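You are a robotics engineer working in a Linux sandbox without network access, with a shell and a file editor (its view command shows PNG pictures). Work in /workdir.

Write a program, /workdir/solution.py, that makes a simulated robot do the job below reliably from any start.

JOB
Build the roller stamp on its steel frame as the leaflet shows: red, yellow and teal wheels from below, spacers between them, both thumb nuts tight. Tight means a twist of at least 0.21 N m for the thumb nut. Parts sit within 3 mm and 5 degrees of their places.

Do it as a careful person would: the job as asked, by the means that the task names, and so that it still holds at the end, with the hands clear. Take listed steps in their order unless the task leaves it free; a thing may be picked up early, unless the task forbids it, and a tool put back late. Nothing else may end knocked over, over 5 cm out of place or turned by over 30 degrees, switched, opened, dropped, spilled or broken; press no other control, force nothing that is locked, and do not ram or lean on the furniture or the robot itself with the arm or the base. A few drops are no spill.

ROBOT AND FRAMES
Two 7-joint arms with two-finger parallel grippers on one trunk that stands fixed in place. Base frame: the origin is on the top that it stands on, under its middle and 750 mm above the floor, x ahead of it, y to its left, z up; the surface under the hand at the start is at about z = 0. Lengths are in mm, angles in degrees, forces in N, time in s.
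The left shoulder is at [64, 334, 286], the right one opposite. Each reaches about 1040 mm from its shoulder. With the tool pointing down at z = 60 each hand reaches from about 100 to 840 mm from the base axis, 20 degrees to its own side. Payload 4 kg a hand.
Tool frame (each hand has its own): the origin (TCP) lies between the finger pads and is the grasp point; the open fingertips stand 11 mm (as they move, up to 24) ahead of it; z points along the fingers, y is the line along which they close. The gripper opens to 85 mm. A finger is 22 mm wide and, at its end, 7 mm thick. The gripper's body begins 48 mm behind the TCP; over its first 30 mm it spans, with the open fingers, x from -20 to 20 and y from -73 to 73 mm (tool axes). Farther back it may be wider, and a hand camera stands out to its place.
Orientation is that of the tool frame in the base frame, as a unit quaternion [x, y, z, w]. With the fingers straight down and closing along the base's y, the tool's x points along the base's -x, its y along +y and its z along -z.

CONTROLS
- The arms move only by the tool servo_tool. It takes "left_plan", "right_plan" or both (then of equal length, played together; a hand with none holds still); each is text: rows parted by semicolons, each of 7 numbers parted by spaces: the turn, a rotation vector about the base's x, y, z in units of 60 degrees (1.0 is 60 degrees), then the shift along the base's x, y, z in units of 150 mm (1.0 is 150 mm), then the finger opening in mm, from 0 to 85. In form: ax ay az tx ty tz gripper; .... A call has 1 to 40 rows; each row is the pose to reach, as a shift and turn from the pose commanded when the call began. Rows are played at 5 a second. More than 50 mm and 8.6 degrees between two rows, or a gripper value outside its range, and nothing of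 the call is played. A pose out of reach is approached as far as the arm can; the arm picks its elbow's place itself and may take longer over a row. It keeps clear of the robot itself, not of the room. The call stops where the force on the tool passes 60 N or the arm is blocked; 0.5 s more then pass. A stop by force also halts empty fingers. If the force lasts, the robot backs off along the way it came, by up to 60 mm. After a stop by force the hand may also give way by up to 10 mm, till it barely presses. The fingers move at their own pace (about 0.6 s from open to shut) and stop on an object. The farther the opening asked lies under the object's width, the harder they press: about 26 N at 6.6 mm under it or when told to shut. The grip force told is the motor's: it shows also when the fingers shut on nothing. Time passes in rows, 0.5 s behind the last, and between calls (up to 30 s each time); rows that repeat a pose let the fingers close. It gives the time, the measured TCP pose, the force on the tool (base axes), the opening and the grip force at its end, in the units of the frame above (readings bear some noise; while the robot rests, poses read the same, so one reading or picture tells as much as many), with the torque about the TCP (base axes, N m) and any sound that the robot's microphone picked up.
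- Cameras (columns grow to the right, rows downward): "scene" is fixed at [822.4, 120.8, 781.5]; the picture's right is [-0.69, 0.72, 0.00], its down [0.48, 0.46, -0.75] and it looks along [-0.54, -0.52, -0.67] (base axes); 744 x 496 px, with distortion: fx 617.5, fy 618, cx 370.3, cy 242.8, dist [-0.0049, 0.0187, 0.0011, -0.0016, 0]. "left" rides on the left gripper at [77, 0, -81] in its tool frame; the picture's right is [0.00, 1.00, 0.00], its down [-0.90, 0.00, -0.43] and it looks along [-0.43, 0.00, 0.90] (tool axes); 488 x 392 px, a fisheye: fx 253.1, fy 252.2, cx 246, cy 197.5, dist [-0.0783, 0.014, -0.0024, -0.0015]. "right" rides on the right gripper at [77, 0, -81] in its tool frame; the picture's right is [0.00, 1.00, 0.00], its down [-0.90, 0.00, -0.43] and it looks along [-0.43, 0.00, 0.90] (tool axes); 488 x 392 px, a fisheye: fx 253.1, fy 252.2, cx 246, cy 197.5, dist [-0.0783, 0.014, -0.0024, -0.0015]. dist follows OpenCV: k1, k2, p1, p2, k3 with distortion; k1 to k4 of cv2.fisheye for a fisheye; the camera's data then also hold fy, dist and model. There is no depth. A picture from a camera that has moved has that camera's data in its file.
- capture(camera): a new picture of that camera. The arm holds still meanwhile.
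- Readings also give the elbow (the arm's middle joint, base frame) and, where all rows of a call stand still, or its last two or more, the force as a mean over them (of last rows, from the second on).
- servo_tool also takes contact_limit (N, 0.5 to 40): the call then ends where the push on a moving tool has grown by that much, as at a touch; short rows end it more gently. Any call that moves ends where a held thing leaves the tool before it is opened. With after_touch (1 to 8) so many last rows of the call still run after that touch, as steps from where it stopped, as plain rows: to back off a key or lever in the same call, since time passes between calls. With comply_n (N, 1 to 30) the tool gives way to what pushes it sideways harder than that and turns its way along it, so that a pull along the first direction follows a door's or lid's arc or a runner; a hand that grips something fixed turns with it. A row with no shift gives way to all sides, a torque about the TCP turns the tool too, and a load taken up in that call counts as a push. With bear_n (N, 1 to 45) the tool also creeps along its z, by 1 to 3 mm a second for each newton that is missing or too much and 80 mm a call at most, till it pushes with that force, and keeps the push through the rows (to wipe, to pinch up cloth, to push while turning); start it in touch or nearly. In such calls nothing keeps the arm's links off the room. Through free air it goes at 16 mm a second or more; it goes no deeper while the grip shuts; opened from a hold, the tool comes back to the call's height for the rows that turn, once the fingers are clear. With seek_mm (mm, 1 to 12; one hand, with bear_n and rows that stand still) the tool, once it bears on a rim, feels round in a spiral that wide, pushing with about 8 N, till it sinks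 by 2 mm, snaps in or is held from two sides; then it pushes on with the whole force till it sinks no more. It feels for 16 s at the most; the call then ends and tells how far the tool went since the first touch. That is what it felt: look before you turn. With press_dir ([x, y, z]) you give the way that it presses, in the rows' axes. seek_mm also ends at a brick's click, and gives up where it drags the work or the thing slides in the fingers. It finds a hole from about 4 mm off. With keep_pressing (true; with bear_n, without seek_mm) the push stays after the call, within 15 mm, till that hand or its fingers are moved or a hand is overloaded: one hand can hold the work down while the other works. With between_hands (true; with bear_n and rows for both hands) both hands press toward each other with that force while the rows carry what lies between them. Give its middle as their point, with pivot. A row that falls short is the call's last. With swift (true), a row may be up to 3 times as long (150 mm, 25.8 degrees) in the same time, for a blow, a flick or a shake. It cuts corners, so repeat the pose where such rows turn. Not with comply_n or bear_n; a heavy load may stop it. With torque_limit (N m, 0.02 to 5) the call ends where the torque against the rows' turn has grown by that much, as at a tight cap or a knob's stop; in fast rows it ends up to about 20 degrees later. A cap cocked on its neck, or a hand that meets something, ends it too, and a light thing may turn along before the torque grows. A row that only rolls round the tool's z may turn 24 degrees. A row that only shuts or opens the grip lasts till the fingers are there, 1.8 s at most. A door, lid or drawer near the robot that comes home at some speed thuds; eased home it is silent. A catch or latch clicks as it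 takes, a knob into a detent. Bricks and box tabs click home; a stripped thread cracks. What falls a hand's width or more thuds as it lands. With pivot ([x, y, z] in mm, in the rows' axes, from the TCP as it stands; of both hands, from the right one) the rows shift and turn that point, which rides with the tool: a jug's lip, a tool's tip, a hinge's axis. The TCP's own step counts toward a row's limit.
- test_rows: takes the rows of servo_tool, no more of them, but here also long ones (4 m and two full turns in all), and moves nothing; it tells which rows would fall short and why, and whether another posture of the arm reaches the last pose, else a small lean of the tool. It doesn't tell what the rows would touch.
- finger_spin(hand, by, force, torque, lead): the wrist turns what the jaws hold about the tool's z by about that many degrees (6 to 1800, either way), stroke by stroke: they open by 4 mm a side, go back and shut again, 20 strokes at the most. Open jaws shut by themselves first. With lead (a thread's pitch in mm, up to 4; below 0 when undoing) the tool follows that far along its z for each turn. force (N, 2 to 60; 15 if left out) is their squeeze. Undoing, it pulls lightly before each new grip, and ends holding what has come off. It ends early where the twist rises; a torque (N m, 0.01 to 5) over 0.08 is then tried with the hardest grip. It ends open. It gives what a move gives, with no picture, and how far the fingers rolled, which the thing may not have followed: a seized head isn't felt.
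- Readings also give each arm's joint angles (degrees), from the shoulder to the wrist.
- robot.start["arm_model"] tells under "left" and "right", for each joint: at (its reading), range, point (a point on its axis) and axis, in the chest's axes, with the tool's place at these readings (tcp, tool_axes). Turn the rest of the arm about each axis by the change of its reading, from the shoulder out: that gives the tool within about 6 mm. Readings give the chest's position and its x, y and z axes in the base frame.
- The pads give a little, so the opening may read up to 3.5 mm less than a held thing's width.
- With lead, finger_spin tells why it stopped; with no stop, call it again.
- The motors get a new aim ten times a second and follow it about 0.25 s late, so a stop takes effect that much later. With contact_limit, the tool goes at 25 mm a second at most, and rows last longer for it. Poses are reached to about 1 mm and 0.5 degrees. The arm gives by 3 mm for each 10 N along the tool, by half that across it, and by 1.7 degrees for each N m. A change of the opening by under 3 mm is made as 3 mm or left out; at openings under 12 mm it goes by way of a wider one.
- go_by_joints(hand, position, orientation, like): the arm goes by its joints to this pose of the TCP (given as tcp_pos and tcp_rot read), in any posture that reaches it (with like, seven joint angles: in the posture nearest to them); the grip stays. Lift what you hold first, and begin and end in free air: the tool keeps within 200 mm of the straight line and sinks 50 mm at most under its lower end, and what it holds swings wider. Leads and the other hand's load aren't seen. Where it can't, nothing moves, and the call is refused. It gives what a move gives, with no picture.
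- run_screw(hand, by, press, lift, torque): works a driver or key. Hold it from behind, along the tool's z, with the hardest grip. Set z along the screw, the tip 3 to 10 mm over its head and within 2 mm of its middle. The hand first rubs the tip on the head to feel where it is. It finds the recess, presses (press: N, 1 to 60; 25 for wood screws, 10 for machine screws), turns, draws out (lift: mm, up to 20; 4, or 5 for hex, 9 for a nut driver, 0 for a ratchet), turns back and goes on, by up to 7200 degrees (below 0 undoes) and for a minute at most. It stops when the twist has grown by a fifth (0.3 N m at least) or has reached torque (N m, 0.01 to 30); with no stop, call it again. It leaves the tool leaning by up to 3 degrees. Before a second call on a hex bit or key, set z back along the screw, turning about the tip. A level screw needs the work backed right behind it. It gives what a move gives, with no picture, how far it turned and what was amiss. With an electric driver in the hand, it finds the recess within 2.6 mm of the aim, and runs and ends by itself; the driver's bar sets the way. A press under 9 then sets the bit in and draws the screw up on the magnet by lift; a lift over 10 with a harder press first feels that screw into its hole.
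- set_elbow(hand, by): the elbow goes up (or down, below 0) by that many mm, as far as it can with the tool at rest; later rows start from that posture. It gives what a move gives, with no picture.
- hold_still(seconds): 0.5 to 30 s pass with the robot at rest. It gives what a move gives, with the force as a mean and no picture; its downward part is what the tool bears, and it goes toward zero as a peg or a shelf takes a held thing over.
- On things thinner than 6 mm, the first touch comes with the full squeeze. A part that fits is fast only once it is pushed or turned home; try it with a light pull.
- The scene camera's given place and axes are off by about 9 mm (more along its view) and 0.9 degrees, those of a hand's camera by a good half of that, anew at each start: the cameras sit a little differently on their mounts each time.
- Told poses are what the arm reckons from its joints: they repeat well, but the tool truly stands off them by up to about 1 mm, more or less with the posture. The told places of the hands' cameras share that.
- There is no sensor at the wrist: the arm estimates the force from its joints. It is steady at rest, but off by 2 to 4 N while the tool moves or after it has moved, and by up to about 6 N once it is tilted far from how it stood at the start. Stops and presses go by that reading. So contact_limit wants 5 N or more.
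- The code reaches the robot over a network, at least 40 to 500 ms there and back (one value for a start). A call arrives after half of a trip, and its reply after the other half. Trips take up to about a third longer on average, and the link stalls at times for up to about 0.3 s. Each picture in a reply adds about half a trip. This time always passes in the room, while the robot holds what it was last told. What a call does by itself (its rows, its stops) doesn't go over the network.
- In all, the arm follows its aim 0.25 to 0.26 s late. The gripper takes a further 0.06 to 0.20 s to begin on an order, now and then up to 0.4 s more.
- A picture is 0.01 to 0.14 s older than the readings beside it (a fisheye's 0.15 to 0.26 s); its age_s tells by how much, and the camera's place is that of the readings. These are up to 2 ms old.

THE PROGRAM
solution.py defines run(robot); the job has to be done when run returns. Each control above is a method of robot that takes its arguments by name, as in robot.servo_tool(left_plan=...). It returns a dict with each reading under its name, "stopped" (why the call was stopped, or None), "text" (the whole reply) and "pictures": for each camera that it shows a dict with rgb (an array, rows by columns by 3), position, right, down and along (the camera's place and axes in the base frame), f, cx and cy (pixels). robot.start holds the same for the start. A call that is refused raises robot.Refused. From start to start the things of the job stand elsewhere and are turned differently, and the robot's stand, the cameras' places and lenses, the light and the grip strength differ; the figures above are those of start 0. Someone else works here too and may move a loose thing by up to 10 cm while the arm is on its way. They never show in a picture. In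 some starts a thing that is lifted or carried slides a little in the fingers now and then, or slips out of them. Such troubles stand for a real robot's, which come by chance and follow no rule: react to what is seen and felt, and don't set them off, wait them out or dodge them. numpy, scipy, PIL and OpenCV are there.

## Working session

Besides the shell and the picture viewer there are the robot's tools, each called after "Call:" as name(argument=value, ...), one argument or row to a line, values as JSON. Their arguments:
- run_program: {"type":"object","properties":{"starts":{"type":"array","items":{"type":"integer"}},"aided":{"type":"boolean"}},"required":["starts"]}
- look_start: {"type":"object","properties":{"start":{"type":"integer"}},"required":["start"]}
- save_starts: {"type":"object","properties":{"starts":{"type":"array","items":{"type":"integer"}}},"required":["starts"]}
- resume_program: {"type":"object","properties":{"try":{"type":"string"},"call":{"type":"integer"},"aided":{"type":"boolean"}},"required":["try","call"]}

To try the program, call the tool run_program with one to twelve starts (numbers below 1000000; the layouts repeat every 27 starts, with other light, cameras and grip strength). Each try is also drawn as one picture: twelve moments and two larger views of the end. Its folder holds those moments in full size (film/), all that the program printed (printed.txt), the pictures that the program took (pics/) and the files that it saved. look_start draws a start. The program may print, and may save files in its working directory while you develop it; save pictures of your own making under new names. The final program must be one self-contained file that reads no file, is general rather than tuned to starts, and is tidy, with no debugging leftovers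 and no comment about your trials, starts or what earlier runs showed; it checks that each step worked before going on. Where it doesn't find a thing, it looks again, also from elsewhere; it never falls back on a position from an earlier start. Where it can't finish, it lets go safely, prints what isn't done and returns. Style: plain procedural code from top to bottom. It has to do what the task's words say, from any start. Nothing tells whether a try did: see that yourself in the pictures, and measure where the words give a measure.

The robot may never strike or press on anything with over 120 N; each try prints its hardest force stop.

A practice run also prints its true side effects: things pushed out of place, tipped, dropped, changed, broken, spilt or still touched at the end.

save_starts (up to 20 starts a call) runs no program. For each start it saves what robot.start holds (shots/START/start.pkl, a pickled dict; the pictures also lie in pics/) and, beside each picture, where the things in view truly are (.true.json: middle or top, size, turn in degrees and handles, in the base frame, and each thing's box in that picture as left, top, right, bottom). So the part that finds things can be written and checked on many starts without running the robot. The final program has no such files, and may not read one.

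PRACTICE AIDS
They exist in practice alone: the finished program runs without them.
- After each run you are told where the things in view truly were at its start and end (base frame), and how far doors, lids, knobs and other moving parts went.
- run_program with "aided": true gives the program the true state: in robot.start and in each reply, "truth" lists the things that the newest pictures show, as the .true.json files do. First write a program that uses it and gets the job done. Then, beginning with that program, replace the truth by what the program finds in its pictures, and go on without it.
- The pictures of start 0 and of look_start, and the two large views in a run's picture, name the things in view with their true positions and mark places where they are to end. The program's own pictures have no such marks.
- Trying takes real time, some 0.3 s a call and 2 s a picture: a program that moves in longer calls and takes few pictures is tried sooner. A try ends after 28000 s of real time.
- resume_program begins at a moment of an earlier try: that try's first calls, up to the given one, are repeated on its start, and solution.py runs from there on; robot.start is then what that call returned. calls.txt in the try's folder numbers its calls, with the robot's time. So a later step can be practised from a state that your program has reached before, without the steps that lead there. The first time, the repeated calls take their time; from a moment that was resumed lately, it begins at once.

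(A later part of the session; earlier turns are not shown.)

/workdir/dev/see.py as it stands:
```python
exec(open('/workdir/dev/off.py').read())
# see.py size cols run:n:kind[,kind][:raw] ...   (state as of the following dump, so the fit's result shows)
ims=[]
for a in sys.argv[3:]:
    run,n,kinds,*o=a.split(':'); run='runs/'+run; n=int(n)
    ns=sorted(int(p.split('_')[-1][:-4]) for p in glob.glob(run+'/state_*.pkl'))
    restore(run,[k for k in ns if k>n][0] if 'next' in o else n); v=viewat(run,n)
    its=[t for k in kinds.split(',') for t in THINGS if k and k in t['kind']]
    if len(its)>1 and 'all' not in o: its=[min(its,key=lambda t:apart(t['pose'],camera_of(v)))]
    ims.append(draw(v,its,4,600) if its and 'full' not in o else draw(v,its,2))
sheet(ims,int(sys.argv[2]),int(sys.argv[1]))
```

```bash
cd /workdir; dev/lg 056_start159 23 135 230 | grep -v "firm"; echo; dev/lg 056_start154 322 470 200 | grep -v "firm\|touch"
```

```text
 23 46 SURVEY missing [] [0.58, 0.52] [[2.0, 0.4, -1.2, 0.4, -0.3, 0.2], [6.8, -0.8, 2.9, 0.4, -0.3, -0.1]] [[1.0, 1.01, 1.07], [1.08, 1.0, 1.01]]
 23 46 slow survey 14
 23 46 slow work_at 14
 23 46 ==== WORK prepare_site ()
 23 46 SITE [325. -350. 0.] 90
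 23 46 TAKE frame left cost 0.71 grip 0.60 w 8 pick [-74. 665. 83. -10. 57. 219.] place [-66. 664. 83. -7. 55. 207.] at [325. -350. 0.]
 25 62 . go_by_joints right {'position': [250.0, -730.0, 260.0], 'orientation': [0.766044443118978, -0.6427876096865394, -4.690669376351366e-17, -3.9359389436709925e-17], 'like': [np.float64(-64.59228189105153), 20, 0, 90, 0, np.f
 27 67 . go_by_joints left {'position': [400.0, 400.0, 250.0], 'orientation': [0.9961946980917455, -0.08715574274765814, -6.0999332417281e-17, -5.336750069161484e-18], 'like': [np.float64(-11.633633998940436), 20, 0, 90, 0, np.flo
 33 80 follow True 1 frame [221.5 -377.3 -0. ] yaw 71.3 q 0.86 m 0.72 n 360 
 38 86 follow True 1 frame [221.6 -377.5 -0. ] yaw 71.5 q 0.81 m 0.68 n 350 
 45 96 took True 8.0 [-0.5 -1.3 0.5]
 45 96 PUT left [325. -350. 0.] 90
 47 97 grip True [15.6 0. 6.8] [0. 19.2 0. ] 
 49 99 . left {} [335.6, -393.9, 192.0] F [-1.4, 1.5, -3.9] w 8.0 left hand out of reach, approached as far as the arm can: row 2 (row 2: joint 4 at its end (1 is at the shoulder); short by 7.0 mm and 6.0 degrees)
 49 101 PRINT Trying again: the left arm fell short of its aim
 49 101 PUT left [174. -256. 0.] 180
 51 107 grip False [0. 0. 0.] [0. 0. 0.] 
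 57 118 follow True 2 frame [172.9 -259.2 -0. ] yaw -172.7 q 0.58 m 0.48 n 703 
 58 120 AROUND [336. -394. 192.]
 68 144 missing []
 68 144 SITE [325. -350. 0.] 90
 68 144 TAKE frame left cost 3.84 grip 0.60 w 8 pick [-85. 557. 83. 19. 45. 105.] place [-64. 692. 83. -13. 67. 241.] at [325. -350. 0.]
 74 157 follow True 1 frame [173.5 -258.5 -0. ] yaw -172.0 q 0.78 m 0.66 n 265 
 77 160 follow True 1 frame [173.6 -258.5 -0. ] yaw -172.4 q 0.80 m 0.68 n 259 
 81 166 took True 8.0 [-0.1 -0.1 0. ]
 81 166 PUT left [325. -350. 0.] 90
 83 171 grip True [16.3 -0. 13.7] [0. 22. 0.] 
 85 172 . left {} [342.0, -394.0, 205.7] F [-0.6, 1.7, -3.0] w 8.0 left hand out of reach, approached as far as the arm can: row 2 (row 2: joint 4 at its end (1 is at the shoulder); short by 8.0 mm and 7.0 degrees)
 85 174 PRINT Trying again: the left arm fell short of its aim
 85 174 PUT left [174. -328. 0.] -120
 86 174 . left {} [342.0, -396.0, 205.6] F [-0.6, 1.2, -3.2] w 8.0 left hand out of reach, approached as far as the arm can: row 1 (row 1: joint 4 at its end (1 is at the shoulder); short by 22.0 mm and 6.0 degrees)
 86 176 PRINT Trying again: the robot refused a move (row 1 steps farther than a row can; nothing moved)
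 86 176 PUT left [174. -328. 0.] -120
 87 176 . left {} [341.4, -398.5, 205.3] F [-0.6, 2.2, -3.4] w 8.0 left hand out of reach, approached as far as the arm can: row 1 (row 1: joint 4 at its end (1 is at the shoulder); short by 16.0 mm and 6.0 degrees)
 87 178 PRINT Trying again: the robot refused a move (row 1 steps farther than a row can; nothing moved)
 87 178 PUT left [174. -328. 0.] -120
 88 178 . left {} [342.4, -400.3, 204.1] F [-0.3, 1.5, -2.8] w 8.0 left hand out of reach, approached as far as the arm can: row 1 (row 1: joint 4 at its end (1 is at the shoulder); short by 17.0 mm and 5.0 degrees)
 88 180 PRINT Trying again: the robot refused a move (row 1 steps farther than a row can; nothing moved)
 89 182 PUT left [174. -328. 0.] -120
 90 182 . left {} [341.8, -402.5, 206.2] F [-1.0, -0.3, -3.0] w 8.0 left hand out of reach, approached as far as the arm can: row 1 (row 1: joint 4 at its end (1 is at the shoulder); short by 19.0 mm and 5.0 degrees)
 90 183 PRINT Trying again: the robot refused a move (row 1 steps farther than a row can; nothing moved)
 90 183 PUT left [174. -328. 0.] -120
 91 183 . left {} [341.2, -405.4, 206.0] F [-1.5, 1.1, -2.4] w 8.0 left hand out of reach, approached as far as the arm can: row 1 (row 1: joint 4 at its end (1 is at the shoulder); short by 16.0 mm and 5.0 degrees)
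 91 185 PRINT Trying again: the robot refused a move (row 1 steps farther than a row can; nothing moved)
 91 185 PUT left [174. -328. 0.] -120
 92 185 . left {} [341.8, -412.1, 206.0] F [-0.8, 1.5, -3.8] w 8.0 left hand out of reach, approached as far as the arm can: row 1 (row 1: joint 4 at its end (1 is at the shoulder); short by 21.0 mm and 4.0 degrees)
 92 187 PRINT Trying again: the robot refused a move (row 1 steps farther than a row can; nothing moved)
 92 187 PUT left [174. -328. 0.] -120
 93 187 . left {} [342.6, -418.2, 206.6] F [-0.6, 2.0, -4.1] w 8.0 left hand out of reach, approached as far as the arm can: row 1 (row 1: joint 4 at its end (1 is at the shoulder); short by 19.0 mm and 4.0 degrees)
 93 189 PRINT Trying again: the robot refused a move (row 1 steps farther than a row can; nothing moved)
 94 190 PUT left [174. -328. 0.] -120
 95 190 . left {} [343.2, -421.0, 208.9] F [-0.3, 1.4, -3.2] w 8.0 left hand out of reach, approached as far as the arm can: row 1 (row 1: joint 4 at its end (1 is at the shoulder); short by 28.0 mm and 6.0 degrees)
 95 192 PRINT Trying again: the left arm fell short of its aim
 95 192 PUT left [174. -256. 0.] 180
 97 197 grip False [0. 0. 0.] [0. 0. 0.] 
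 99 199 . left {'cl': 14} [193.3, -259.2, 85.5] F [-0.8, 0.5, -2.1] w 8.0 touch 20
 103 208 PRINT Trying again: the left arm fell short of its aim
 104 209 AROUND [194. -259. 113.]
 112 222 missing []
 112 222 SITE [325. -350. 0.] 90
 112 222 TAKE frame left cost 2.72 grip 1.20 w 8 pick [-91. 494. 52. 52. 32. 80.] place [-58. 652. 52. -34. 53. 261.] at [325. -350. 0.]
 117 232 follow True 1 frame [173.1 -254.4 -0. ] yaw 176.4 q 0.78 m 0.67 n 255 
 122 238 follow True 1 frame [173.4 -254.1 -0. ] yaw 176.6 q 0.79 m 0.68 n 256 
 129 249 took True 8.0 [-0.1 0.4 -0.7]
 129 249 PUT left [325. -350. 0.] 90
 131 253 grip True [21.2 -0. 9.9] [0. 21.8 0. ] 

 323 448 follow True 2 cheek plate [326.4 -354.7 62.5] yaw 91.3 tilt 1.1 q 0.83 m 0.70 n 279 
 323 448 ==== WORK add_part (('thumb nut', 58.0, 80, 78),)
 323 448 TAKE thumb nut right cost 0.00 grip 0.00 w 29 pick [35. 297. 57. -0. 15. 290.] place [7. 268. 122. -0. 27. 276.] at [325. -297. 80.]
 325 451 . go_by_joints right {'position': [250.0, -730.0, 260.0], 'orientation': [0.766044443118978, -0.6427876096865394, -4.690669376351366e-17, -3.9359389436709925e-17], 'like': [np.float64(-64.592
 330 462 follow True 1 thumb nut [302.5 -158.1 15. ] yaw 105.0 q 0.67 m 0.71 n 71 
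 333 466 follow True 1 thumb nut [301.6 -157.6 15. ] yaw 105.0 q 0.69 m 0.68 n 72 
 340 474 took True 28.3 [0.1 0.8 -0.9]
 342 477 grip True [2.2 0.6 0. ] [0. -0. -0.] 
 344 478 grip True [0.1 0.1 0. ] [0. -0. -0.] 
 344 478 follow True 2 frame [325.7 -354. -0. ] yaw 91.0 q 0.67 m 0.56 n 559 
 371 508 thread False [325.9 -296.8 82.6] seat [324.7 -296. 80. ]
 374 511 grip True [0.1 -0.4 -0. ] [-0. -0. -0.] 
 376 512 grip True [0. -0.1 -0. ] [0. -0. -0.] 
 376 512 follow True 2 frame [326.9 -348.2 -0. ] yaw 90.7 q 0.67 m 0.56 n 551 
 402 540 thread False [326.7 -291.4 87.6] seat [326.1 -290.2 80. ]
 405 542 grip True [-0.1 -0.2 -0. ] [-0. -0. -0.] 
 407 543 grip True [0. 0. 0.] [-0. -0. -0.] 
 407 543 follow True 2 frame [327. -348.5 -0. ] yaw 90.5 q 0.67 m 0.56 n 576 
 436 574 thread False [327.6 -291.9 87. ] seat [326.4 -290.5 80. ]
 436 574 PRINT Trying again: the thumb nut does not go onto its post
 437 575 PUT right [270. -568. 15.] 15
 439 580 grip True [-1.9 -0. 4.9] [-0. -2.2 -0. ] 
 446 590 follow True 2 thumb nut [270.2 -568.6 15. ] yaw 15.0 q 0.65 m 0.60 n 142 
 447 591 AROUND [329. -290. 104.]
 457 614 missing []
 457 614 TAKE thumb nut right cost 0.00 grip 0.00 w 29 pick [44. 358. 57. -0. 23. 284.] place [9. 271. 122. 0. 27. 263.] at [328. -290. 80.]
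 462 619 follow True 1 thumb nut [316.4 -79.3 15. ] yaw 120.0 q 0.70 m 0.69 n 71 
 467 626 follow True 1 thumb nut [315.3 -78.2 15. ] yaw 120.0 q 0.73 m 0.71 n 73 
```

```bash
cd /workdir; python3 dev/see.py 500 4 056_start159:47:frame:full:next 056_start159:51:frame:full:next 056_start159:83:frame:full:next 056_start159:97:frame:full:next 056_start154:340:nut:next 056_start154:342:nut:next 056_start154:373:nut:next 056_start154:439:nut:next
```

```text
Traceback (most recent call last):
  File "/workdir/dev/see.py", line 7, in <module>
    restore(run,[k for k in ns if k>n][0] if 'next' in o else n); v=viewat(run,n)
                                                                    ~~~~~~^^^^^^^
  File "<string>", line 45, in viewat
FileNotFoundError: [Errno 2] No such file or directory: 'runs/056_start154/state_340.pkl'
```

View /workdir/dev/m1.png

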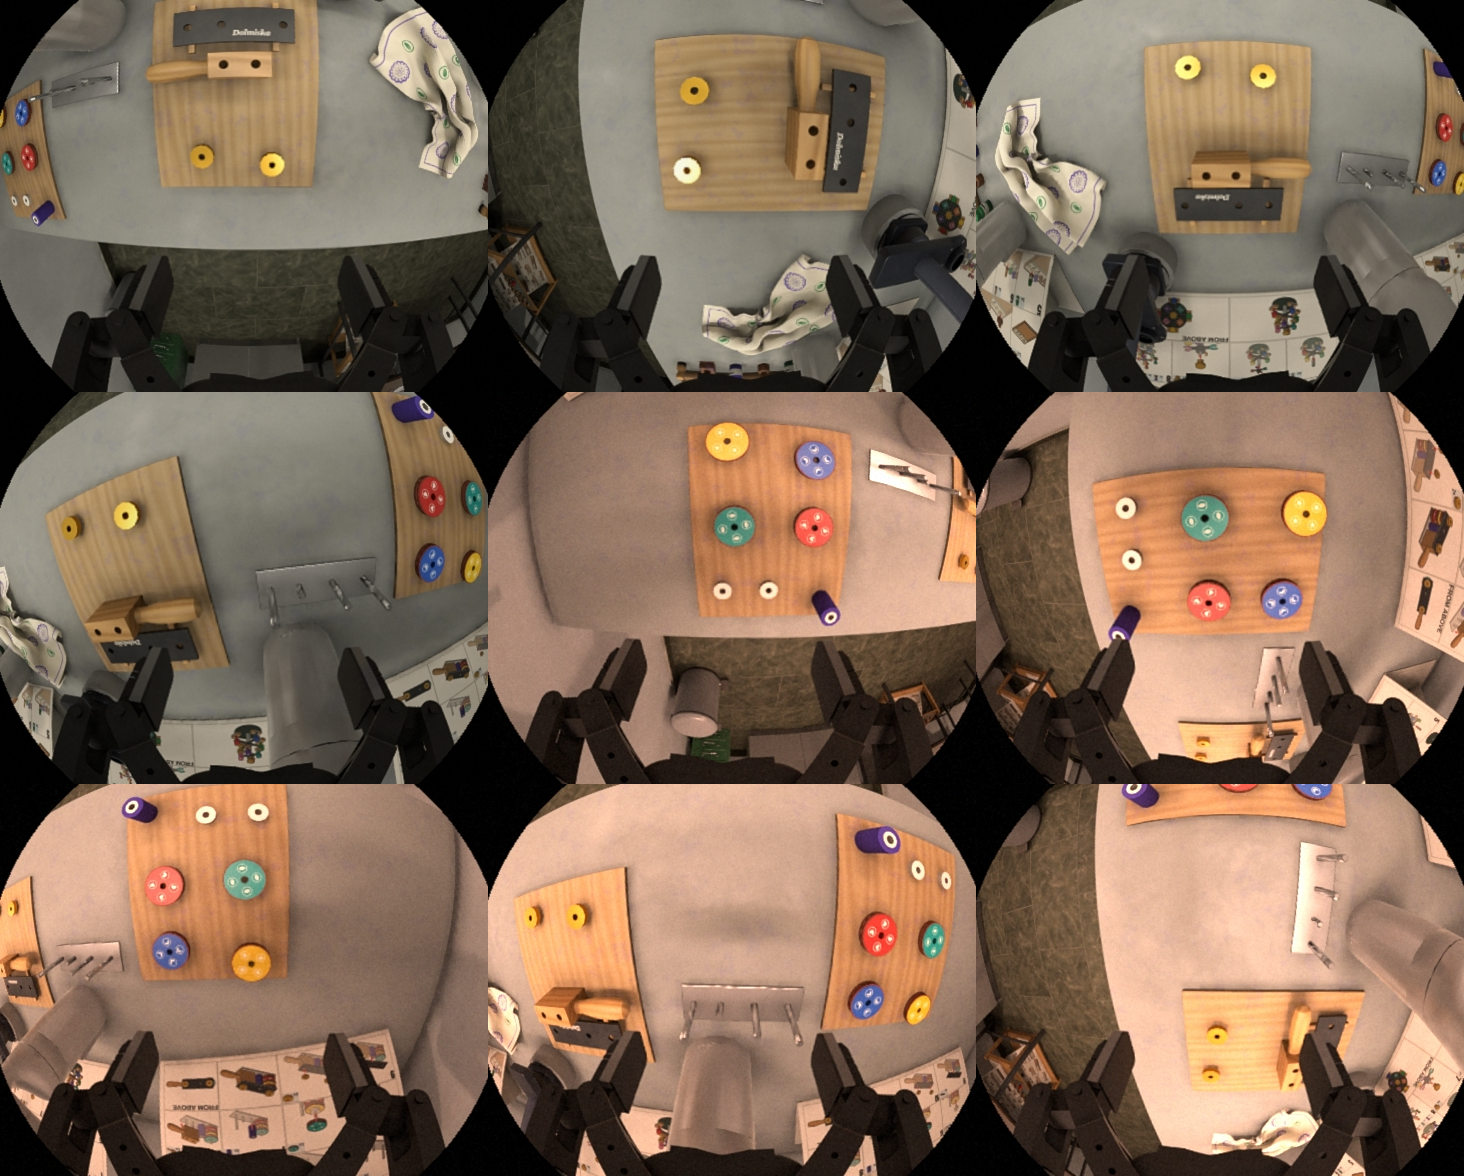

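```bash
cd /workdir; wc -l parts/*.py; cat parts/5_move.py
```

```text
  164 parts/1_geo.py
  178 parts/2_shapes.py
  187 parts/3_fit.py
  346 parts/4_find.py
  310 parts/5_move.py
  272 parts/6_plan.py
  407 parts/7_job.py
 1864 total
# ---------------------------------------------------------------- moving the hands

OVERHEAD = 96.0     # the height from which hands and loads pass over all that lies as it should
SAGS = {'cheek plate': 35, 'handle': 12}        # long loads travel this much higher, as they may tilt in the fingers
RIG = {}            # the robot, its newest reply and view, the height for passing over things, and the building site
HANDS = {hand: {'opening': 85.0, 'held': None, 'grip': None, 'way out': [], 'shunned': []} for hand in SHOULDERS}


class Trouble(Exception):
    """A step went wrong and has to be tried again."""


class Impasse(Exception):
    """A step can't be done."""


def tool_of(hand):
    tool = pose_of(RIG['reply'][hand + '_tcp_pos'])
    tool[:3, :3] = Rotation.from_quat(RIG['reply'][hand + '_tcp_rot']).as_matrix()
    return tool


def width_of(hand):
    return RIG['reply'][hand + '_width']


def down(place, yaw, lean=0.0):
    """A tool pose with the fingers down; leaning raises the camera and points the fingers to its side."""
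    return level(*place, yaw) @ pose_of(turn=(0, 180 + lean, 0))


def control(name, **arguments):
    """Runs a control of the robot and gives the reason for which it stopped, if any."""
    try:
        RIG['reply'] = getattr(RIG['robot'], name)(**arguments)
    except RIG['robot'].Refused as refusal:
        raise Trouble(f'the robot refused a move ({refusal})')
    for hand, state in HANDS.items():
        if state['held'] is not None:
            state['held']['pose'] = tool_of(hand) @ inverse(state['grip'])
    return RIG['reply']['stopped']


def look(hand):
    picture = RIG['robot'].capture(camera=hand)['pictures'][hand]
    RIG['view'] = view_of(picture, hand, tool_of(hand), min(85, max(width_of(hand), 0)))
    return RIG['view']


def plan_of(hand, poses):
    """The rows that take a hand through the poses, as the argument of a control."""
    start, turn, rows = tool_of(hand), np.zeros(3), []
    for pose in poses:
        short = turn_between(start, pose)
        turn = min((short, short - 360 * unit(short)), key=lambda option: np.linalg.norm(option - turn))
        rows.append((*turn / 60, *(pose - start)[:3, 3] / 150, HANDS[hand]['opening']))
    return {hand + '_plan': ';'.join(' '.join(f'{number:.5f}' for number in row) for row in rows)}


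def play(hand, poses, **limit):
    """Runs a hand through the poses, and tells whether a touch ended that early where a limit is given."""
    state = HANDS[hand]
    for first in range(0, len(poses), 24):
        stopped = control('servo_tool', **plan_of(hand, poses[first:first + 24]), **limit)
        if state['held'] is not None and ('left the tool' in (stopped or '') or width_of(hand) < 3):
            forget(state['held'])
            state['held'] = None
            raise Trouble('a part slipped out of the fingers')
        if stopped and limit:
            return True
        if stopped:
            raise Trouble(f'the {hand} arm was stopped')
    shift, turn = offset_of(tool_of(hand), poses[-1])
    short = shift > 6 or turn > 4
    if short and not limit:
        state['shunned'].append(poses[-1])
        raise Trouble(f'the {hand} arm fell short of its aim')
    return short


def set_fingers(hand, opening):
    HANDS[hand]['opening'] = opening
    play(hand, [tool_of(hand)])


def glide(hand, goal, step=30.0, **limit):
    """Moves a hand straight to a pose."""
    start = tool_of(hand)
    shift, turn = offset_of(start, goal)
    shares = np.linspace(0, 1, int(max(shift / step, turn / 7)) + 2)[1:]
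    poses = [turned(shifted(start, s * (goal - start)[:3, 3]), s * turn_between(start, goal)) for s in shares]
    return play(hand, poses + [goal] * (not limit), **limit)


def settle(hand, goal):
    """Brings a hand onto a pose as closely as the arm can."""
    for _ in range(3):
        shift, turn = offset_of(tool_of(hand), goal)
        if shift > 0.35 or turn > 0.4:
            glide(hand, goal)


def feel_to(hand, goal, force):
    """Moves a hand on gently till it arrives or a second touch halts it; gives the distance that is left."""
    left = offset_of(tool_of(hand), goal)[0]
    while glide(hand, goal, step=5, contact_limit=force):
        before, left = left, offset_of(tool_of(hand), goal)[0]
        if left < 1 or before - left < 3:
            return left
    return 0.0


def reach_to(hand, goal):
    """Moves a hand gently to a pose to which the way should be free."""
    if feel_to(hand, goal, 8) > 2:
        HANDS[hand]['shunned'].append(goal)
        raise Trouble(f'the {hand} hand met something on its way')


def forearm_of(bearing, distance, height):
    """The forearm's axes with the elbow up, for a wrist at this place about the shoulder."""
    span = np.hypot(distance, height)
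    bend = np.arccos(np.clip((span ** 2 + FOREARM ** 2 - UPPER_ARM ** 2) / (2 * span * FOREARM), -1, 1))
    pitch = 90 + np.degrees(bend - np.arctan2(height, distance))
    return level(*(distance * heading(bearing) + height * UP), bearing) @ pose_of(turn=(0, pitch, 0))


def posture_of(hand, tool):
    """Bearing, distance and height of the wrist about the shoulder, and the wrist's roll, flex and spin."""
    x, y, height = carried(tool, (0, 0, -WRIST)) - SHOULDERS[hand]
    place = np.degrees(np.arctan2(y, x)), np.hypot(x, y), height
    turn = forearm_of(*place)[:3, :3].T @ tool[:3, :3]
    roll, flex, spin = np.degrees([np.arctan2(turn[1, 2], turn[0, 2]), np.arccos(np.clip(turn[2, 2], -1, 1)),
                                   np.arctan2(turn[2, 1], -turn[2, 0])])
    if abs(roll) > 90:
        roll, flex, spin = wrapped(roll + 180), -flex, spin + 180
    return np.array([*place, roll, flex, spin % 360])


def tool_at(hand, posture):
    roll, flex, spin = posture[3:]
    wrist = shifted(forearm_of(*posture[:3]), SHOULDERS[hand]) @ level(0, 0, 0, roll) @ pose_of(turn=(0, flex, 0))
    return wrist @ level(0, 0, WRIST, spin)


def ease_of(hand, tool):
    """How far a pose is inside the arm's limits: below 0 it is out of reach, and 1 is as good as any."""
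    bearing, distance, height, roll, flex, spin = posture_of(hand, tool)
    span, side = np.hypot(distance, height), 1 if hand == 'right' else -1
    inward, across = side * bearing, side * tool[1, 3] - (470 if hand == 'left' else 90)
    ease = min(1, (span - 250) / 25, (726 - span) / 40, (75 - abs(roll)) / 40, (flex - 6) / 8, (110 - flex) / 15,
               (158 - abs(spin - 180)) / 40, (104 - inward) / 15, (125 + inward) / 15, -across / 40)
    if ease <= 0 or any(np.all(np.less(offset_of(tool, pose), (20, 12))) for pose in HANDS[hand]['shunned']):
        return min(ease, 0)
    obstacles = FIXTURES + RIGHT_ELBOW_ROOM * (hand == 'left')
    return min(ease, (clearance(carried(tool, hand_skin(56)[::3]), obstacles) - 12) / 35)


def strain_of(ease):
    return 1 - ease + 2 * (1 - ease) ** 4


def bulk_of(hand):
    """Points on a hand and on what it holds, in the tool's axes."""
    state = HANDS[hand]
    if state['held'] is None:
        return hand_skin(int(np.clip(width_of(hand), 0, 85)))
    return np.concatenate([hand_skin(int(width_of(hand))), skin_at(state['held'], inverse(state['grip']))])


def aloft(tool, bulk):
    """The pose, raised if need be till these points of the hand pass over everything."""
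    return raised(tool, max(0, RIG['overhead'] - carried(tool, bulk)[:, 2].min()))


def rise(hand):
    while HANDS[hand]['way out']:
        glide(hand, HANDS[hand]['way out'].pop(), step=5)
    goal = aloft(tool_of(hand), bulk_of(hand))
    if offset_of(tool_of(hand), goal)[0] > 2:
        glide(hand, goal, step=20)


def path_to(hand, goal):
    """Poses that lead a raised hand round its shoulder and past the fixtures to a goal, or to the air above it."""
    bulk, poses = bulk_of(hand), [tool_of(hand)]
    start, end = posture_of(hand, poses[0]), posture_of(hand, aloft(goal, bulk))
    spin = 180 + RIG['reply'][hand + '_joint angles'][6] * (1 if hand == 'left' else -1)
    start[5] = spin + wrapped(start[5] - spin)
    bulge = np.outer(np.sin(np.linspace(0, np.pi, 25)) ** 2, (0, 1, 0, 0, 0, 0)) ** 0.25
    routes = [np.linspace(start, end, 25) + bow * bulge for bow in (0, -50, 50, -100, 100)]
    route = max(routes, key=lambda route: min(25, *(clearance(carried(tool_at(hand, posture), bulk[::3]), FIXTURES)
                                                    for posture in route)))
    postures = np.concatenate([np.linspace(a, b, 10, endpoint=False) for a, b in zip(route, route[1:])] + [route[-1:]])
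    sag = SAGS.get((HANDS[hand]['held'] or {}).get('kind'), 0)
    arch = sag * np.sin(np.linspace(0, np.pi, len(postures))) ** 0.4
    path = [raised(aloft(tool_at(hand, posture), bulk), lift) for posture, lift in zip(postures, arch)]
    for pose, after in zip(path, path[1:]):
        shift, turn = offset_of(poses[-1], after)
        if shift > 38 or turn > 7:
            poses.append(pose)
    return poses[1:] + path[-1:]


def swing(hand, goal):
    """Takes a hand over everything to a goal, and keeps the right elbow from sinking toward the leaflet."""
    rise(hand)
    poses = path_to(hand, goal)
    outward = hand == 'right' and posture_of(hand, poses[-1])[0] < -65
    for leg in filter(None, (poses[:-8], poses[-8:]) if outward else (poses,)):
        play(hand, leg + leg[-1:] * 2)
        if outward and RIG['reply']['right_elbow'][2] < 540 and abs(RIG['reply']['right_joint angles'][2]) > 25:
            control('set_elbow', hand=hand, by=200)


def within_reach(hand, tool, bulk):
    """Asks the robot whether it can get to this pose and raise the bulk from there; if not, the pose is shunned."""
    poses = path_to(hand, tool)[::-2][::-1] + [tool, aloft(tool, bulk)]
    try:
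        reached = 'fall short' not in RIG['robot'].test_rows(**plan_of(hand, poses))['text']
    except RIG['robot'].Refused:
        return True
    if not reached:
        HANDS[hand]['shunned'].append(tool)
    return reached


def other_than(hand):
    return 'left' if hand == 'right' else 'right'


def rest_pose(hand):
    return down((400, 400, 250), 170) if hand == 'left' else down((250, -730, 260), 100)


def unwind(hand):
    """Takes an empty hand to its place of rest by the joints if its elbow has wandered round."""
    high, goal = raised(aloft(tool_of(hand), bulk_of(hand)), 90), rest_pose(hand)
    if abs(RIG['reply'][hand + '_joint angles'][2]) < 50 or ease_of(hand, high) <= 0:
        return
    bearing, *_, flex, spin = posture_of(hand, goal)
    side = 1 if hand == 'right' else -1
    with suppress(Trouble):
        glide(hand, high)
        control('go_by_joints', hand=hand, position=goal[:3, 3].tolist(),
                orientation=Rotation.from_matrix(goal[:3, :3]).as_quat().tolist(),
                like=[side * bearing, 20, 0, 90, 0, flex, side * (180 - spin)])


def park(hand):
    rise(hand)
    unwind(hand)
    if offset_of(tool_of(hand), rest_pose(hand))[0] > 20:
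        swing(hand, rest_pose(hand))


def make_ready(hand, opening):
    """Gives one hand the table to itself, raised and with its fingers at this opening."""
    park(other_than(hand))
    rise(hand)
    unwind(hand)
    set_fingers(hand, opening)


# ---------------------------------------------------------------- looking over the table

TOUR = {'left': [((240, -110), 0, 320), ((230, -130), 90, 280), ((210, -130), 180, 320), ((240, -300), 170, 260)],
        'right': [((240, -620), 0, 320), ((240, -620), 90, 280), ((220, -620), 180, 320), ((270, -350), 180, 260),
                  ((270, -350), 90, 300)]}


def over(point, yaw, height, slant=0.14):
    """The tool's pose from which its camera looks down on a point, from this height and with this slant."""
    return down(np.array([*point[:2], height - 81]) + (76 - slant * height) * heading(yaw), yaw)


def views_from(hand, tools):
    make_ready(hand, 85)
    views = []
    for tool in tools:
        swing(hand, tool)
        views.append(look(hand))
    return views


def survey(round_number=0):
    """Looks over the whole bench with both hands, each round from other sides, and takes stock."""
    views = []
    for hand, stops in TOUR.items():
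        tools = [over(point, yaw + 35 * round_number, height - 25 * round_number) for point, yaw, height in stops]
        views += views_from(hand, [tool for tool in tools if ease_of(hand, tool) > 0])
    if len(BOARDS) < 2:
        for hand in GAINS:
            balance_colours([view for view in views if view['hand'] == hand])
        find_boards(views)
    take_stock(views)
    calibrate(BOARDS + [thing for thing in THINGS if thing.get('flat')], views, (4, 3, 3, 2, 2, 1.3, 1.3))


def look_around(point):
    """Looks at a place from three sides and takes stock there."""
    sides = [over(point, yaw, 235, 0.33) for yaw in range(0, 360, 15)]
    options = {hand: [tool for tool in sides if ease_of(hand, tool) > 0.4] for hand in HANDS}
    hand = max(('right', 'left'), key=lambda hand: min(len(options[hand]), 9))
    tools = sorted(options[hand], key=lambda tool: posture_of(hand, tool)[5])
    if len(tools) < 3 or len(BOARDS) < 2:
        return survey()
    take_stock(views_from(hand, [tools[int(share * len(tools))] for share in (0.15, 0.5, 0.85)]))
```

```bash
cd /workdir; cat parts/7_job.py
```

```text
# ---------------------------------------------------------------- taking and placing parts

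def let_go(hand):
    HANDS[hand]['held'] = None
    set_fingers(hand, min(85, width_of(hand) + 12))


def close_on(part, move):
    """Grips a part as planned; tells False if the plan doesn't hold, as when the part has been moved."""
    hand, grip = move['hand'], move['grip']
    make_ready(hand, grip['opening'])
    if not all(within_reach(hand, move[end] @ grip['pose'], loaded(grip, part)) for end in ('start', 'goal')):
        return False
    part['pose'] = move['start']
    swing(hand, part['pose'] @ grip['pose'])
    lowest = carried(part['pose'] @ grip['pose'], hand_skin(grip['opening']))[:, 2].min()
    for height in (skin_at(part)[:, 2].max() + 9 - lowest, 0):
        views = [look(hand)]
        screened = height == 0 and len(visible_edges(views[0], part, solids_of(*neighbours(part)))[0]) < 35
        if not follow(part, views) and not screened:
            HANDS[hand]['shunned'].append(part['pose'] @ grip['pose'])
            raise Trouble(f"the {part['kind']} is not to be seen where it was")
        (shift, turn), aside = offset_of(part['pose'], move['start']), way_in(grip, part, part['pose'])
        if shift > 5 or turn > 5 or aside is None or notice_moves(part, views):
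            return False
        entry = shifted(part['pose'] @ grip['pose'], aside)
        settle(hand, raised(entry, tool_of(hand)[2, 3] - entry[2, 3]))
        reach_to(hand, raised(entry, height))
    if aside.any():
        HANDS[hand]['way out'].append(entry)
        reach_to(hand, shifted(entry, -aside))
    set_fingers(hand, 0)
    if abs(width_of(hand) - grip['width'] + 1) > 3:
        raise Trouble(f"the fingers missed the {part['kind']}")
    return True


def take(part, move):
    """Grips a part, sees how it sits between the fingers while it still rests, and lifts it."""
    hand = move['hand']
    if not close_on(part, move):
        return False
    fit([part], [look(hand)], FLAT, (6, 4, 2.5, 1.3))
    tool = tool_of(hand)
    HANDS[hand].update(held=part, grip=inverse(part['pose']) @ tool, origin=part['pose'])
    try:
        rise(hand)
    except Trouble:
        HANDS[hand]['shunned'].append(tool)
        if HANDS[hand]['held'] is not None:
            feel_to(hand, tool, 7)
            let_go(hand)
        raise
    return True


def measure_grip(hand, view):
    """Checks how the held part sits between the fingers, where it may have slid; tells whether it was seen."""
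    part, tool = HANDS[hand]['held'], tool_of(hand)
    axes = tool[:3, :3]
    firm = fitted(part, [view], (6, 1, 0, 0, 0, 0), (4, 2.5, 1.3), axes=axes)
    if offset_of(firm['pose'], part['pose'])[0] < 1.4 and firm['match'] > 0.6 * part['match']:
        HANDS[hand]['grip'] = inverse((firm['pose'] + part['pose']) / 2) @ tool
        return True
    pads = tool @ pose_of((0, 0, finger_reach(width_of(hand)) - 6))
    in_pads = inverse(pads) @ part['pose']

    def refit(trial, reaches):
        trial = fitted(trial, [view], (6, 0, 6, 0, 9, 0), reaches, (part,), axes)
        slide = offset_of(trial['pose'] @ inverse(in_pads), raised(pads, -3))[0]
        return dict(trial, quality=trial['quality'] * np.interp(slide, (6, 14), (1, 0)))

    poses = [raised(pads @ pose_of((x, 0, 0), (0, pitch, 0)) @ in_pads, -drop)
             for x, drop, pitch in grid((-2, 2), (0, 4, 8), (-20, -10, 0, 10, 20))]
    slid = refit(best_of([refit(dict(part, pose=pose), (5, 3)) for pose in poses]), (3, 2, 1.3))
    seen = slid if slid['quality'] > 1.2 * firm['quality'] else firm
    if seen['quality'] > 0.7 * SURE:
        part.update(seen)
        HANDS[hand]['grip'] = inverse(seen['pose']) @ tool
    return seen['quality'] > 0.7 * SURE


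def put_down(hand, goal):
    """Sets the held part on the table or a board."""
    part = HANDS[hand]['held']
    swing(hand, goal @ HANDS[hand]['grip'])
    view = look(hand)
    measure_grip(hand, view)
    if notice_moves(part, [masked(view, solids_of(part))]):
        raise Trouble(f"something has been moved near the place for the {part['kind']}")
    tool = goal @ HANDS[hand]['grip']
    swing(hand, tool)
    feel_to(hand, raised(tool, -1), 14)
    let_go(hand)
    part.update(pose=goal, flat=True)
    views = [look(hand)]
    rise(hand)
    if not follow(part, views + [look(hand)]):
        raise Trouble(f"the {part['kind']} did not stay where it was put")


def lookouts(hand, tool, frame):
    """Two poses near the given one, well apart, that show much of the frame and keep the load off the table's edge."""
    bulk, here, options = bulk_of(hand), tool_of(hand), []
    for angle, distance in grid(np.arange(0, 360, 30), (35, 55)):
        pose = aloft(shifted(tool, distance * heading(angle)), bulk)
        if ease_of(hand, pose) > 0:
            view = dict(RIG['view'], told=pose @ inverse(here) @ RIG['view']['told'])
            load = placed(form_of(HANDS[hand]['held'])['solids'], pose @ inverse(HANDS[hand]['grip']))
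            points = visible_edges(view, frame, load)[0]
            steep = unit(camera_of(view)[:3, 3] - points)[:, 2]
            safety = min(1, 1 - distance * heading(angle)[0] / 80)
            options.append((safety * np.sum(steep ** 2 * (1 + points[:, 2] / 20)), len(options), pose))
    poses = [pose for _, _, pose in sorted(options, reverse=True)] or [tool]
    return [pose for pose in poses if apart(pose, poses[0]) > 55][:1] + poses[:1]


def work_down(hand, goal):
    """Leads a held part down its post, and wiggles it where it catches on the step below the thread."""
    for _ in range(3):
        if tool_of(hand)[2, 3] > goal[2, 3] + 1:
            glide(hand, goal, step=5, contact_limit=12)
        if tool_of(hand)[2, 3] < goal[2, 3] + 1.3:
            return
        pressing = raised(goal, max(0, tool_of(hand)[2, 3] - goal[2, 3] - 2.5))
        ring = [turned(shifted(pressing, nudge), nudge[1] * UP) for nudge in circle(1.7, count=8)]
        play(hand, [pressing] + ring + ring[:1] + [pressing] * 2)


def thread_on(hand, step, twin, spread):
    """Brings the held part over its post and down it as far as the hand may go; tells whether it went on."""
    part, frame = HANDS[hand]['held'], known('frame')[0]
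    views, seen = [], False
    for pose in lookouts(hand, seat_of(step) @ twin @ HANDS[hand]['grip'], frame):
        swing(hand, pose)
        view = look(hand)
        seen |= measure_grip(hand, view)
        views.append(masked(view, solids_of(part)))
    if not seen or not follow(frame, views, (part,)):
        raise Trouble(f'the {step[0]} or the frame is not to be seen')
    notice_moves(frame, views, (part,))
    seat = seat_of(step) @ twin
    tool = seat @ HANDS[hand]['grip']
    height = release_height(tool, width_of(hand), part, 15)
    if height is None or ease_of(hand, tool) < -0.2:
        raise Trouble(f'the {step[0]} sits badly in the fingers')
    travel = step[3] - skin_at(part, seat)[:, 2].min()
    swing(hand, tool)
    for nudge in [0 * UP, *circle(spread, count=6)]:
        entry = shifted(tool, nudge + travel * UP)
        settle(hand, raised(entry, 4))
        glide(hand, raised(entry, -min(10, travel - height)), step=2, contact_limit=5)
        if entry[2, 3] - tool_of(hand)[2, 3] > min(6, travel - height - 2):
            work_down(hand, shifted(tool, nudge + height * UP))
            return True
    return False


def mount(part, move, step):
    """Puts a held part on its post and looks where it has come to rest."""
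    hand, frame = move['hand'], known('frame')[0]
    twin = inverse(seat_of(step)) @ move['goal']
    if not any(thread_on(hand, step, twin, spread) for spread in (1.6, 1.1, 2.4)):
        raise Trouble(f'the {step[0]} does not go onto its post')
    let_go(hand)
    part.update(pose=seat_of(step), flat=True)
    views = [look(hand)]
    rise(hand)
    views.append(look(hand))
    if step[0] != 'cheek plate':        # the plate hides the frame from above
        follow(frame, views)
    if not follow(part, views):
        raise Trouble(f'the {step[0]} is not to be seen on its post')


def look_for(kinds):
    """Surveys the bench, from other sides each time, while something of these kinds is missing."""
    for round_number in range(3):
        if set(kinds) & set(missing()):
            survey(round_number)
    return True


def find(kind):
    if not known(kind):
        look_for([kind])
    if not known(kind):
        raise Impasse(f'there is no {kind} to be seen')
    return known(kind)


def push_free(part):
    """Slides a part that no hand can take out into the open, and looks where it has got to."""
    push = push_aside(part)
    if push is None:
        raise Trouble(f"no hand can take the {part['kind']}")
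    hand, start, end = push
    make_ready(hand, 0)
    swing(hand, start)
    reach_to(hand, start)
    glide(hand, end, step=5, contact_limit=15)
    glide(hand, shifted(tool_of(hand), 4 * unit((start - end)[:3, 3])))
    forget(part)
    look_around(end[:3, 3] + 30 * unit((end - start)[:3, 3]))


def slide_stamp(move):
    """Draws the stamp over the table by its cheek plate, and looks at the place that it has left."""
    frame = known('frame')[0]
    if close_on(frame, move):
        start = tool_of('right')
        glide('right', shifted(start, (move['goal'] - move['start'])[:3, 3]), step=4, contact_limit=25)
        frame['pose'] = RIG['site'] = shifted(frame['pose'], (tool_of('right') - start)[:3, 3] * (1, 1, 0))
        let_go('right')
        look_around(move['start'][:3, 3])


def set_aside(part, final=None):
    """Stands a part on a free spot, or else first clears away what hinders taking it, or pushes it free."""
    move = move_aside(part, list(ways_to_pick(part, part['pose'])), final)
    if move is not None:
        if take(part, move):
            put_down(move['hand'], move['goal'])
        return
    for other in sorted(neighbours(part), key=lambda other: apart(other['pose'], part['pose'])):
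        if other['kind'] in GRIPS and other['kind'] != 'frame' and any(ways_to_pick(part, part['pose'], (other,))):
            move = move_aside(other, list(ways_to_pick(other, other['pose'])))
            if move is not None and take(other, move):
                return put_down(move['hand'], move['goal'])
    move = move_from(part) if part['kind'] == 'thumb nut' and BUILT else None
    if move is not None:
        return slide_stamp(move)
    push_free(part)


def empty_hands():
    """Sets down or lets go what the hands hold, and raises them."""
    for hand in ('right', 'left'):
        state, part = HANDS[hand], HANDS[hand]['held']
        if part is not None:
            rise(hand)
            grip = {'pose': state['grip'], 'width': int(width_of(hand)), 'cost': 0}
            move = move_aside(part, [{'hand': hand, 'grip': grip, 'cost': 0}])
            put_down(hand, move['goal'] if move else state['origin'])
        elif state['opening'] == 0:
            let_go(hand)
        rise(hand)


def recover():
    """Empties the hands and looks at the place where the work went wrong."""
    place = min((tool_of(hand)[:3, 3] for hand in HANDS), key=lambda point: point[2])
    empty_hands()
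    RIG['overhead'] = OVERHEAD + 40
    look_around(place)


def work_at(task, *arguments):
    """Repeats a task till it tells that it is done, recovering from what goes wrong."""
    upset, patience = False, 40
    while patience > 0:
        patience -= 1
        try:
            if upset:
                recover()
            upset = False
            RIG['overhead'] = max([OVERHEAD] + [skin_at(thing)[:, 2].max() + 9 for thing in THINGS])
            if task(*arguments):
                return
        except Trouble as trouble:
            print('Trying again:', trouble)
            upset, patience = True, patience - 2
    raise Impasse('it keeps going wrong')


# ---------------------------------------------------------------- the job

def prepare_site():
    """Clears room in reach of both hands and stands the frame there."""
    frame = find('frame')[0]
    RIG['site'] = site = choose_site()
    for blocker in in_the_way(site):
        if blocker['kind'] in GRIPS:
            step = next(step for step in STEPS if step[0] == blocker['kind'])
            set_aside(blocker, site @ pose_of((step[1], 0, step[2])))
            return False
    shift, turn = offset_of(frame['pose'], site)
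    if shift < 12 and turn < 8:
        return True
    picks = list(ways_to_pick(frame, frame['pose']))
    for share in (1, 0.6):
        move = best_move(frame, picks, turned(site, (1 - share) * turn_between(site, frame['pose'])), 1)
        if move is not None:
            if take(frame, move):
                put_down(move['hand'], move['goal'])
            return False
    set_aside(frame)
    return False


def seated(part, step):
    seat = seat_of(step)
    pose = twin_near(part, seat)
    turn = turn_between(seat, pose)
    square = np.hypot(*turn[:2]) < (4 if form_of(part)['round'] else 1.8) and abs(turn[2]) < 4
    return square and apart(pose, seat) < 2.5 and -4 < pose[2, 3] - seat[2, 3] < 3


def add_part(step):
    """Brings the step's part onto the frame, by way of a free spot where one grip can't do it."""
    find('frame')
    part = min(find(step[0]), key=lambda part: apart(part['pose'], seat_of(step)))
    if seated(part, step):
        forget(part)
        BUILT.append(list(step))
        FORMS['frame'] = assembly_form(BUILT)
        return True
    move = move_home(part, part['pose'], seat_of(step)) if part['flat'] else None
    if move is None:
        set_aside(part, seat_of(step))
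    elif take(part, move):
        mount(part, move, step)
    return False


def see_nut(step, views):
    """Measures where a nut is on its post."""
    if not follow(known('frame')[0], views):
        raise Trouble('the stamp is not where it was')
    FORMS['frame'] = assembly_form([other for other in BUILT if other is not step])
    nut = on_post((*step[:2], NUT_HOME, step[3]), views)
    if nut['quality'] >= SURE:
        step[2] = nut['pose'][2, 3]
    FORMS['frame'] = assembly_form(BUILT)
    if nut['quality'] < SURE:
        raise Trouble('a thumb nut is not to be seen on its post')
    return nut['pose'][:3, 3]


def screw_down(step, twists):
    """Spins a nut with the right hand till it is down on the cheek plate and has taken the first of the twists."""
    grip, views = GRIPS['thumb nut'][0], []
    unwind('right')
    set_fingers('right', grip['opening'])
    for _ in range(8):
        bearing = posture_of('right', down(seat_of(step)[:3, 3], 0))[0]
        swing('right', level(*seat_of(step)[:3, 3], bearing + 312) @ raised(grip['pose'], 15))
        place = see_nut(step, views + [look('right')])
        tool = level(*place[:2], max(step[2], NUT_HOME) + 1, bearing + 312) @ grip['pose']
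        settle('right', raised(tool, 18))
        reach_to('right', tool)
        settle('right', tool)
        by = 400 if step[2] < NUT_HOME + 1.5 else 1800
        stopped = control('finger_spin', hand='right', by=by, force=24, lead=PITCH, torque=twists[0]) or ''
        HANDS['right']['opening'] = width_of('right')
        set_fingers('right', grip['opening'])
        views = [look('right')]
        rise('right')
        if 'torque asked for' in stopped:
            see_nut(step, views + [look('right')])
            if step[2] < NUT_HOME + 3:
                return
        elif 'strokes slip' in stopped and len(twists) > 1:
            twists.pop(0)
    raise Trouble('a thumb nut does not come tight')


def tighten_nuts(twists):
    """Holds the stamp by its handle with the left hand and tightens both nuts, then each of them once more."""
    frame = find('frame')[0]
    others = solids_of(*all_but(frame))
    holds = [grip for grip in HOLDS if room_at(frame['pose'] @ grip['pose'], grip['opening'], others) > 3]
    if not holds:
        raise Trouble('the left hand has no room to hold the handle')
    if not close_on(frame, {'hand': 'left', 'grip': holds[0], 'start': frame['pose'], 'goal': frame['pose']}):
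        return False
    for step in BUILT[-2:] * 2:
        screw_down(step, twists)
    park('right')
    set_fingers('left', holds[0]['opening'])
    park('left')
    return True


def withdraw():
    """Sets down what the hands hold and takes them away from the work."""
    try:
        empty_hands()
        for hand in HANDS:
            park(hand)
    except Trouble as trouble:
        print('The hands could not be taken away:', trouble)


def run(robot):
    RIG.update(robot=robot, reply=robot.start, overhead=OVERHEAD)
    to_do = [('find the parts', look_for, KIT), ('stand the frame in reach of both hands', prepare_site),
             *[('put on the ' + step[0], add_part, step) for step in STEPS],
             ('tighten the thumb nuts', tighten_nuts, list(TWISTS))]
    try:
        while to_do:
            work_at(*to_do[0][1:])
            to_do.pop(0)
        print('The roller stamp is built and both thumb nuts are tight.')
    except Impasse as impasse:
        print(f'Giving up, as {impasse}. Not done:', ', '.join(task[0] for task in to_do))
    withdraw()
```

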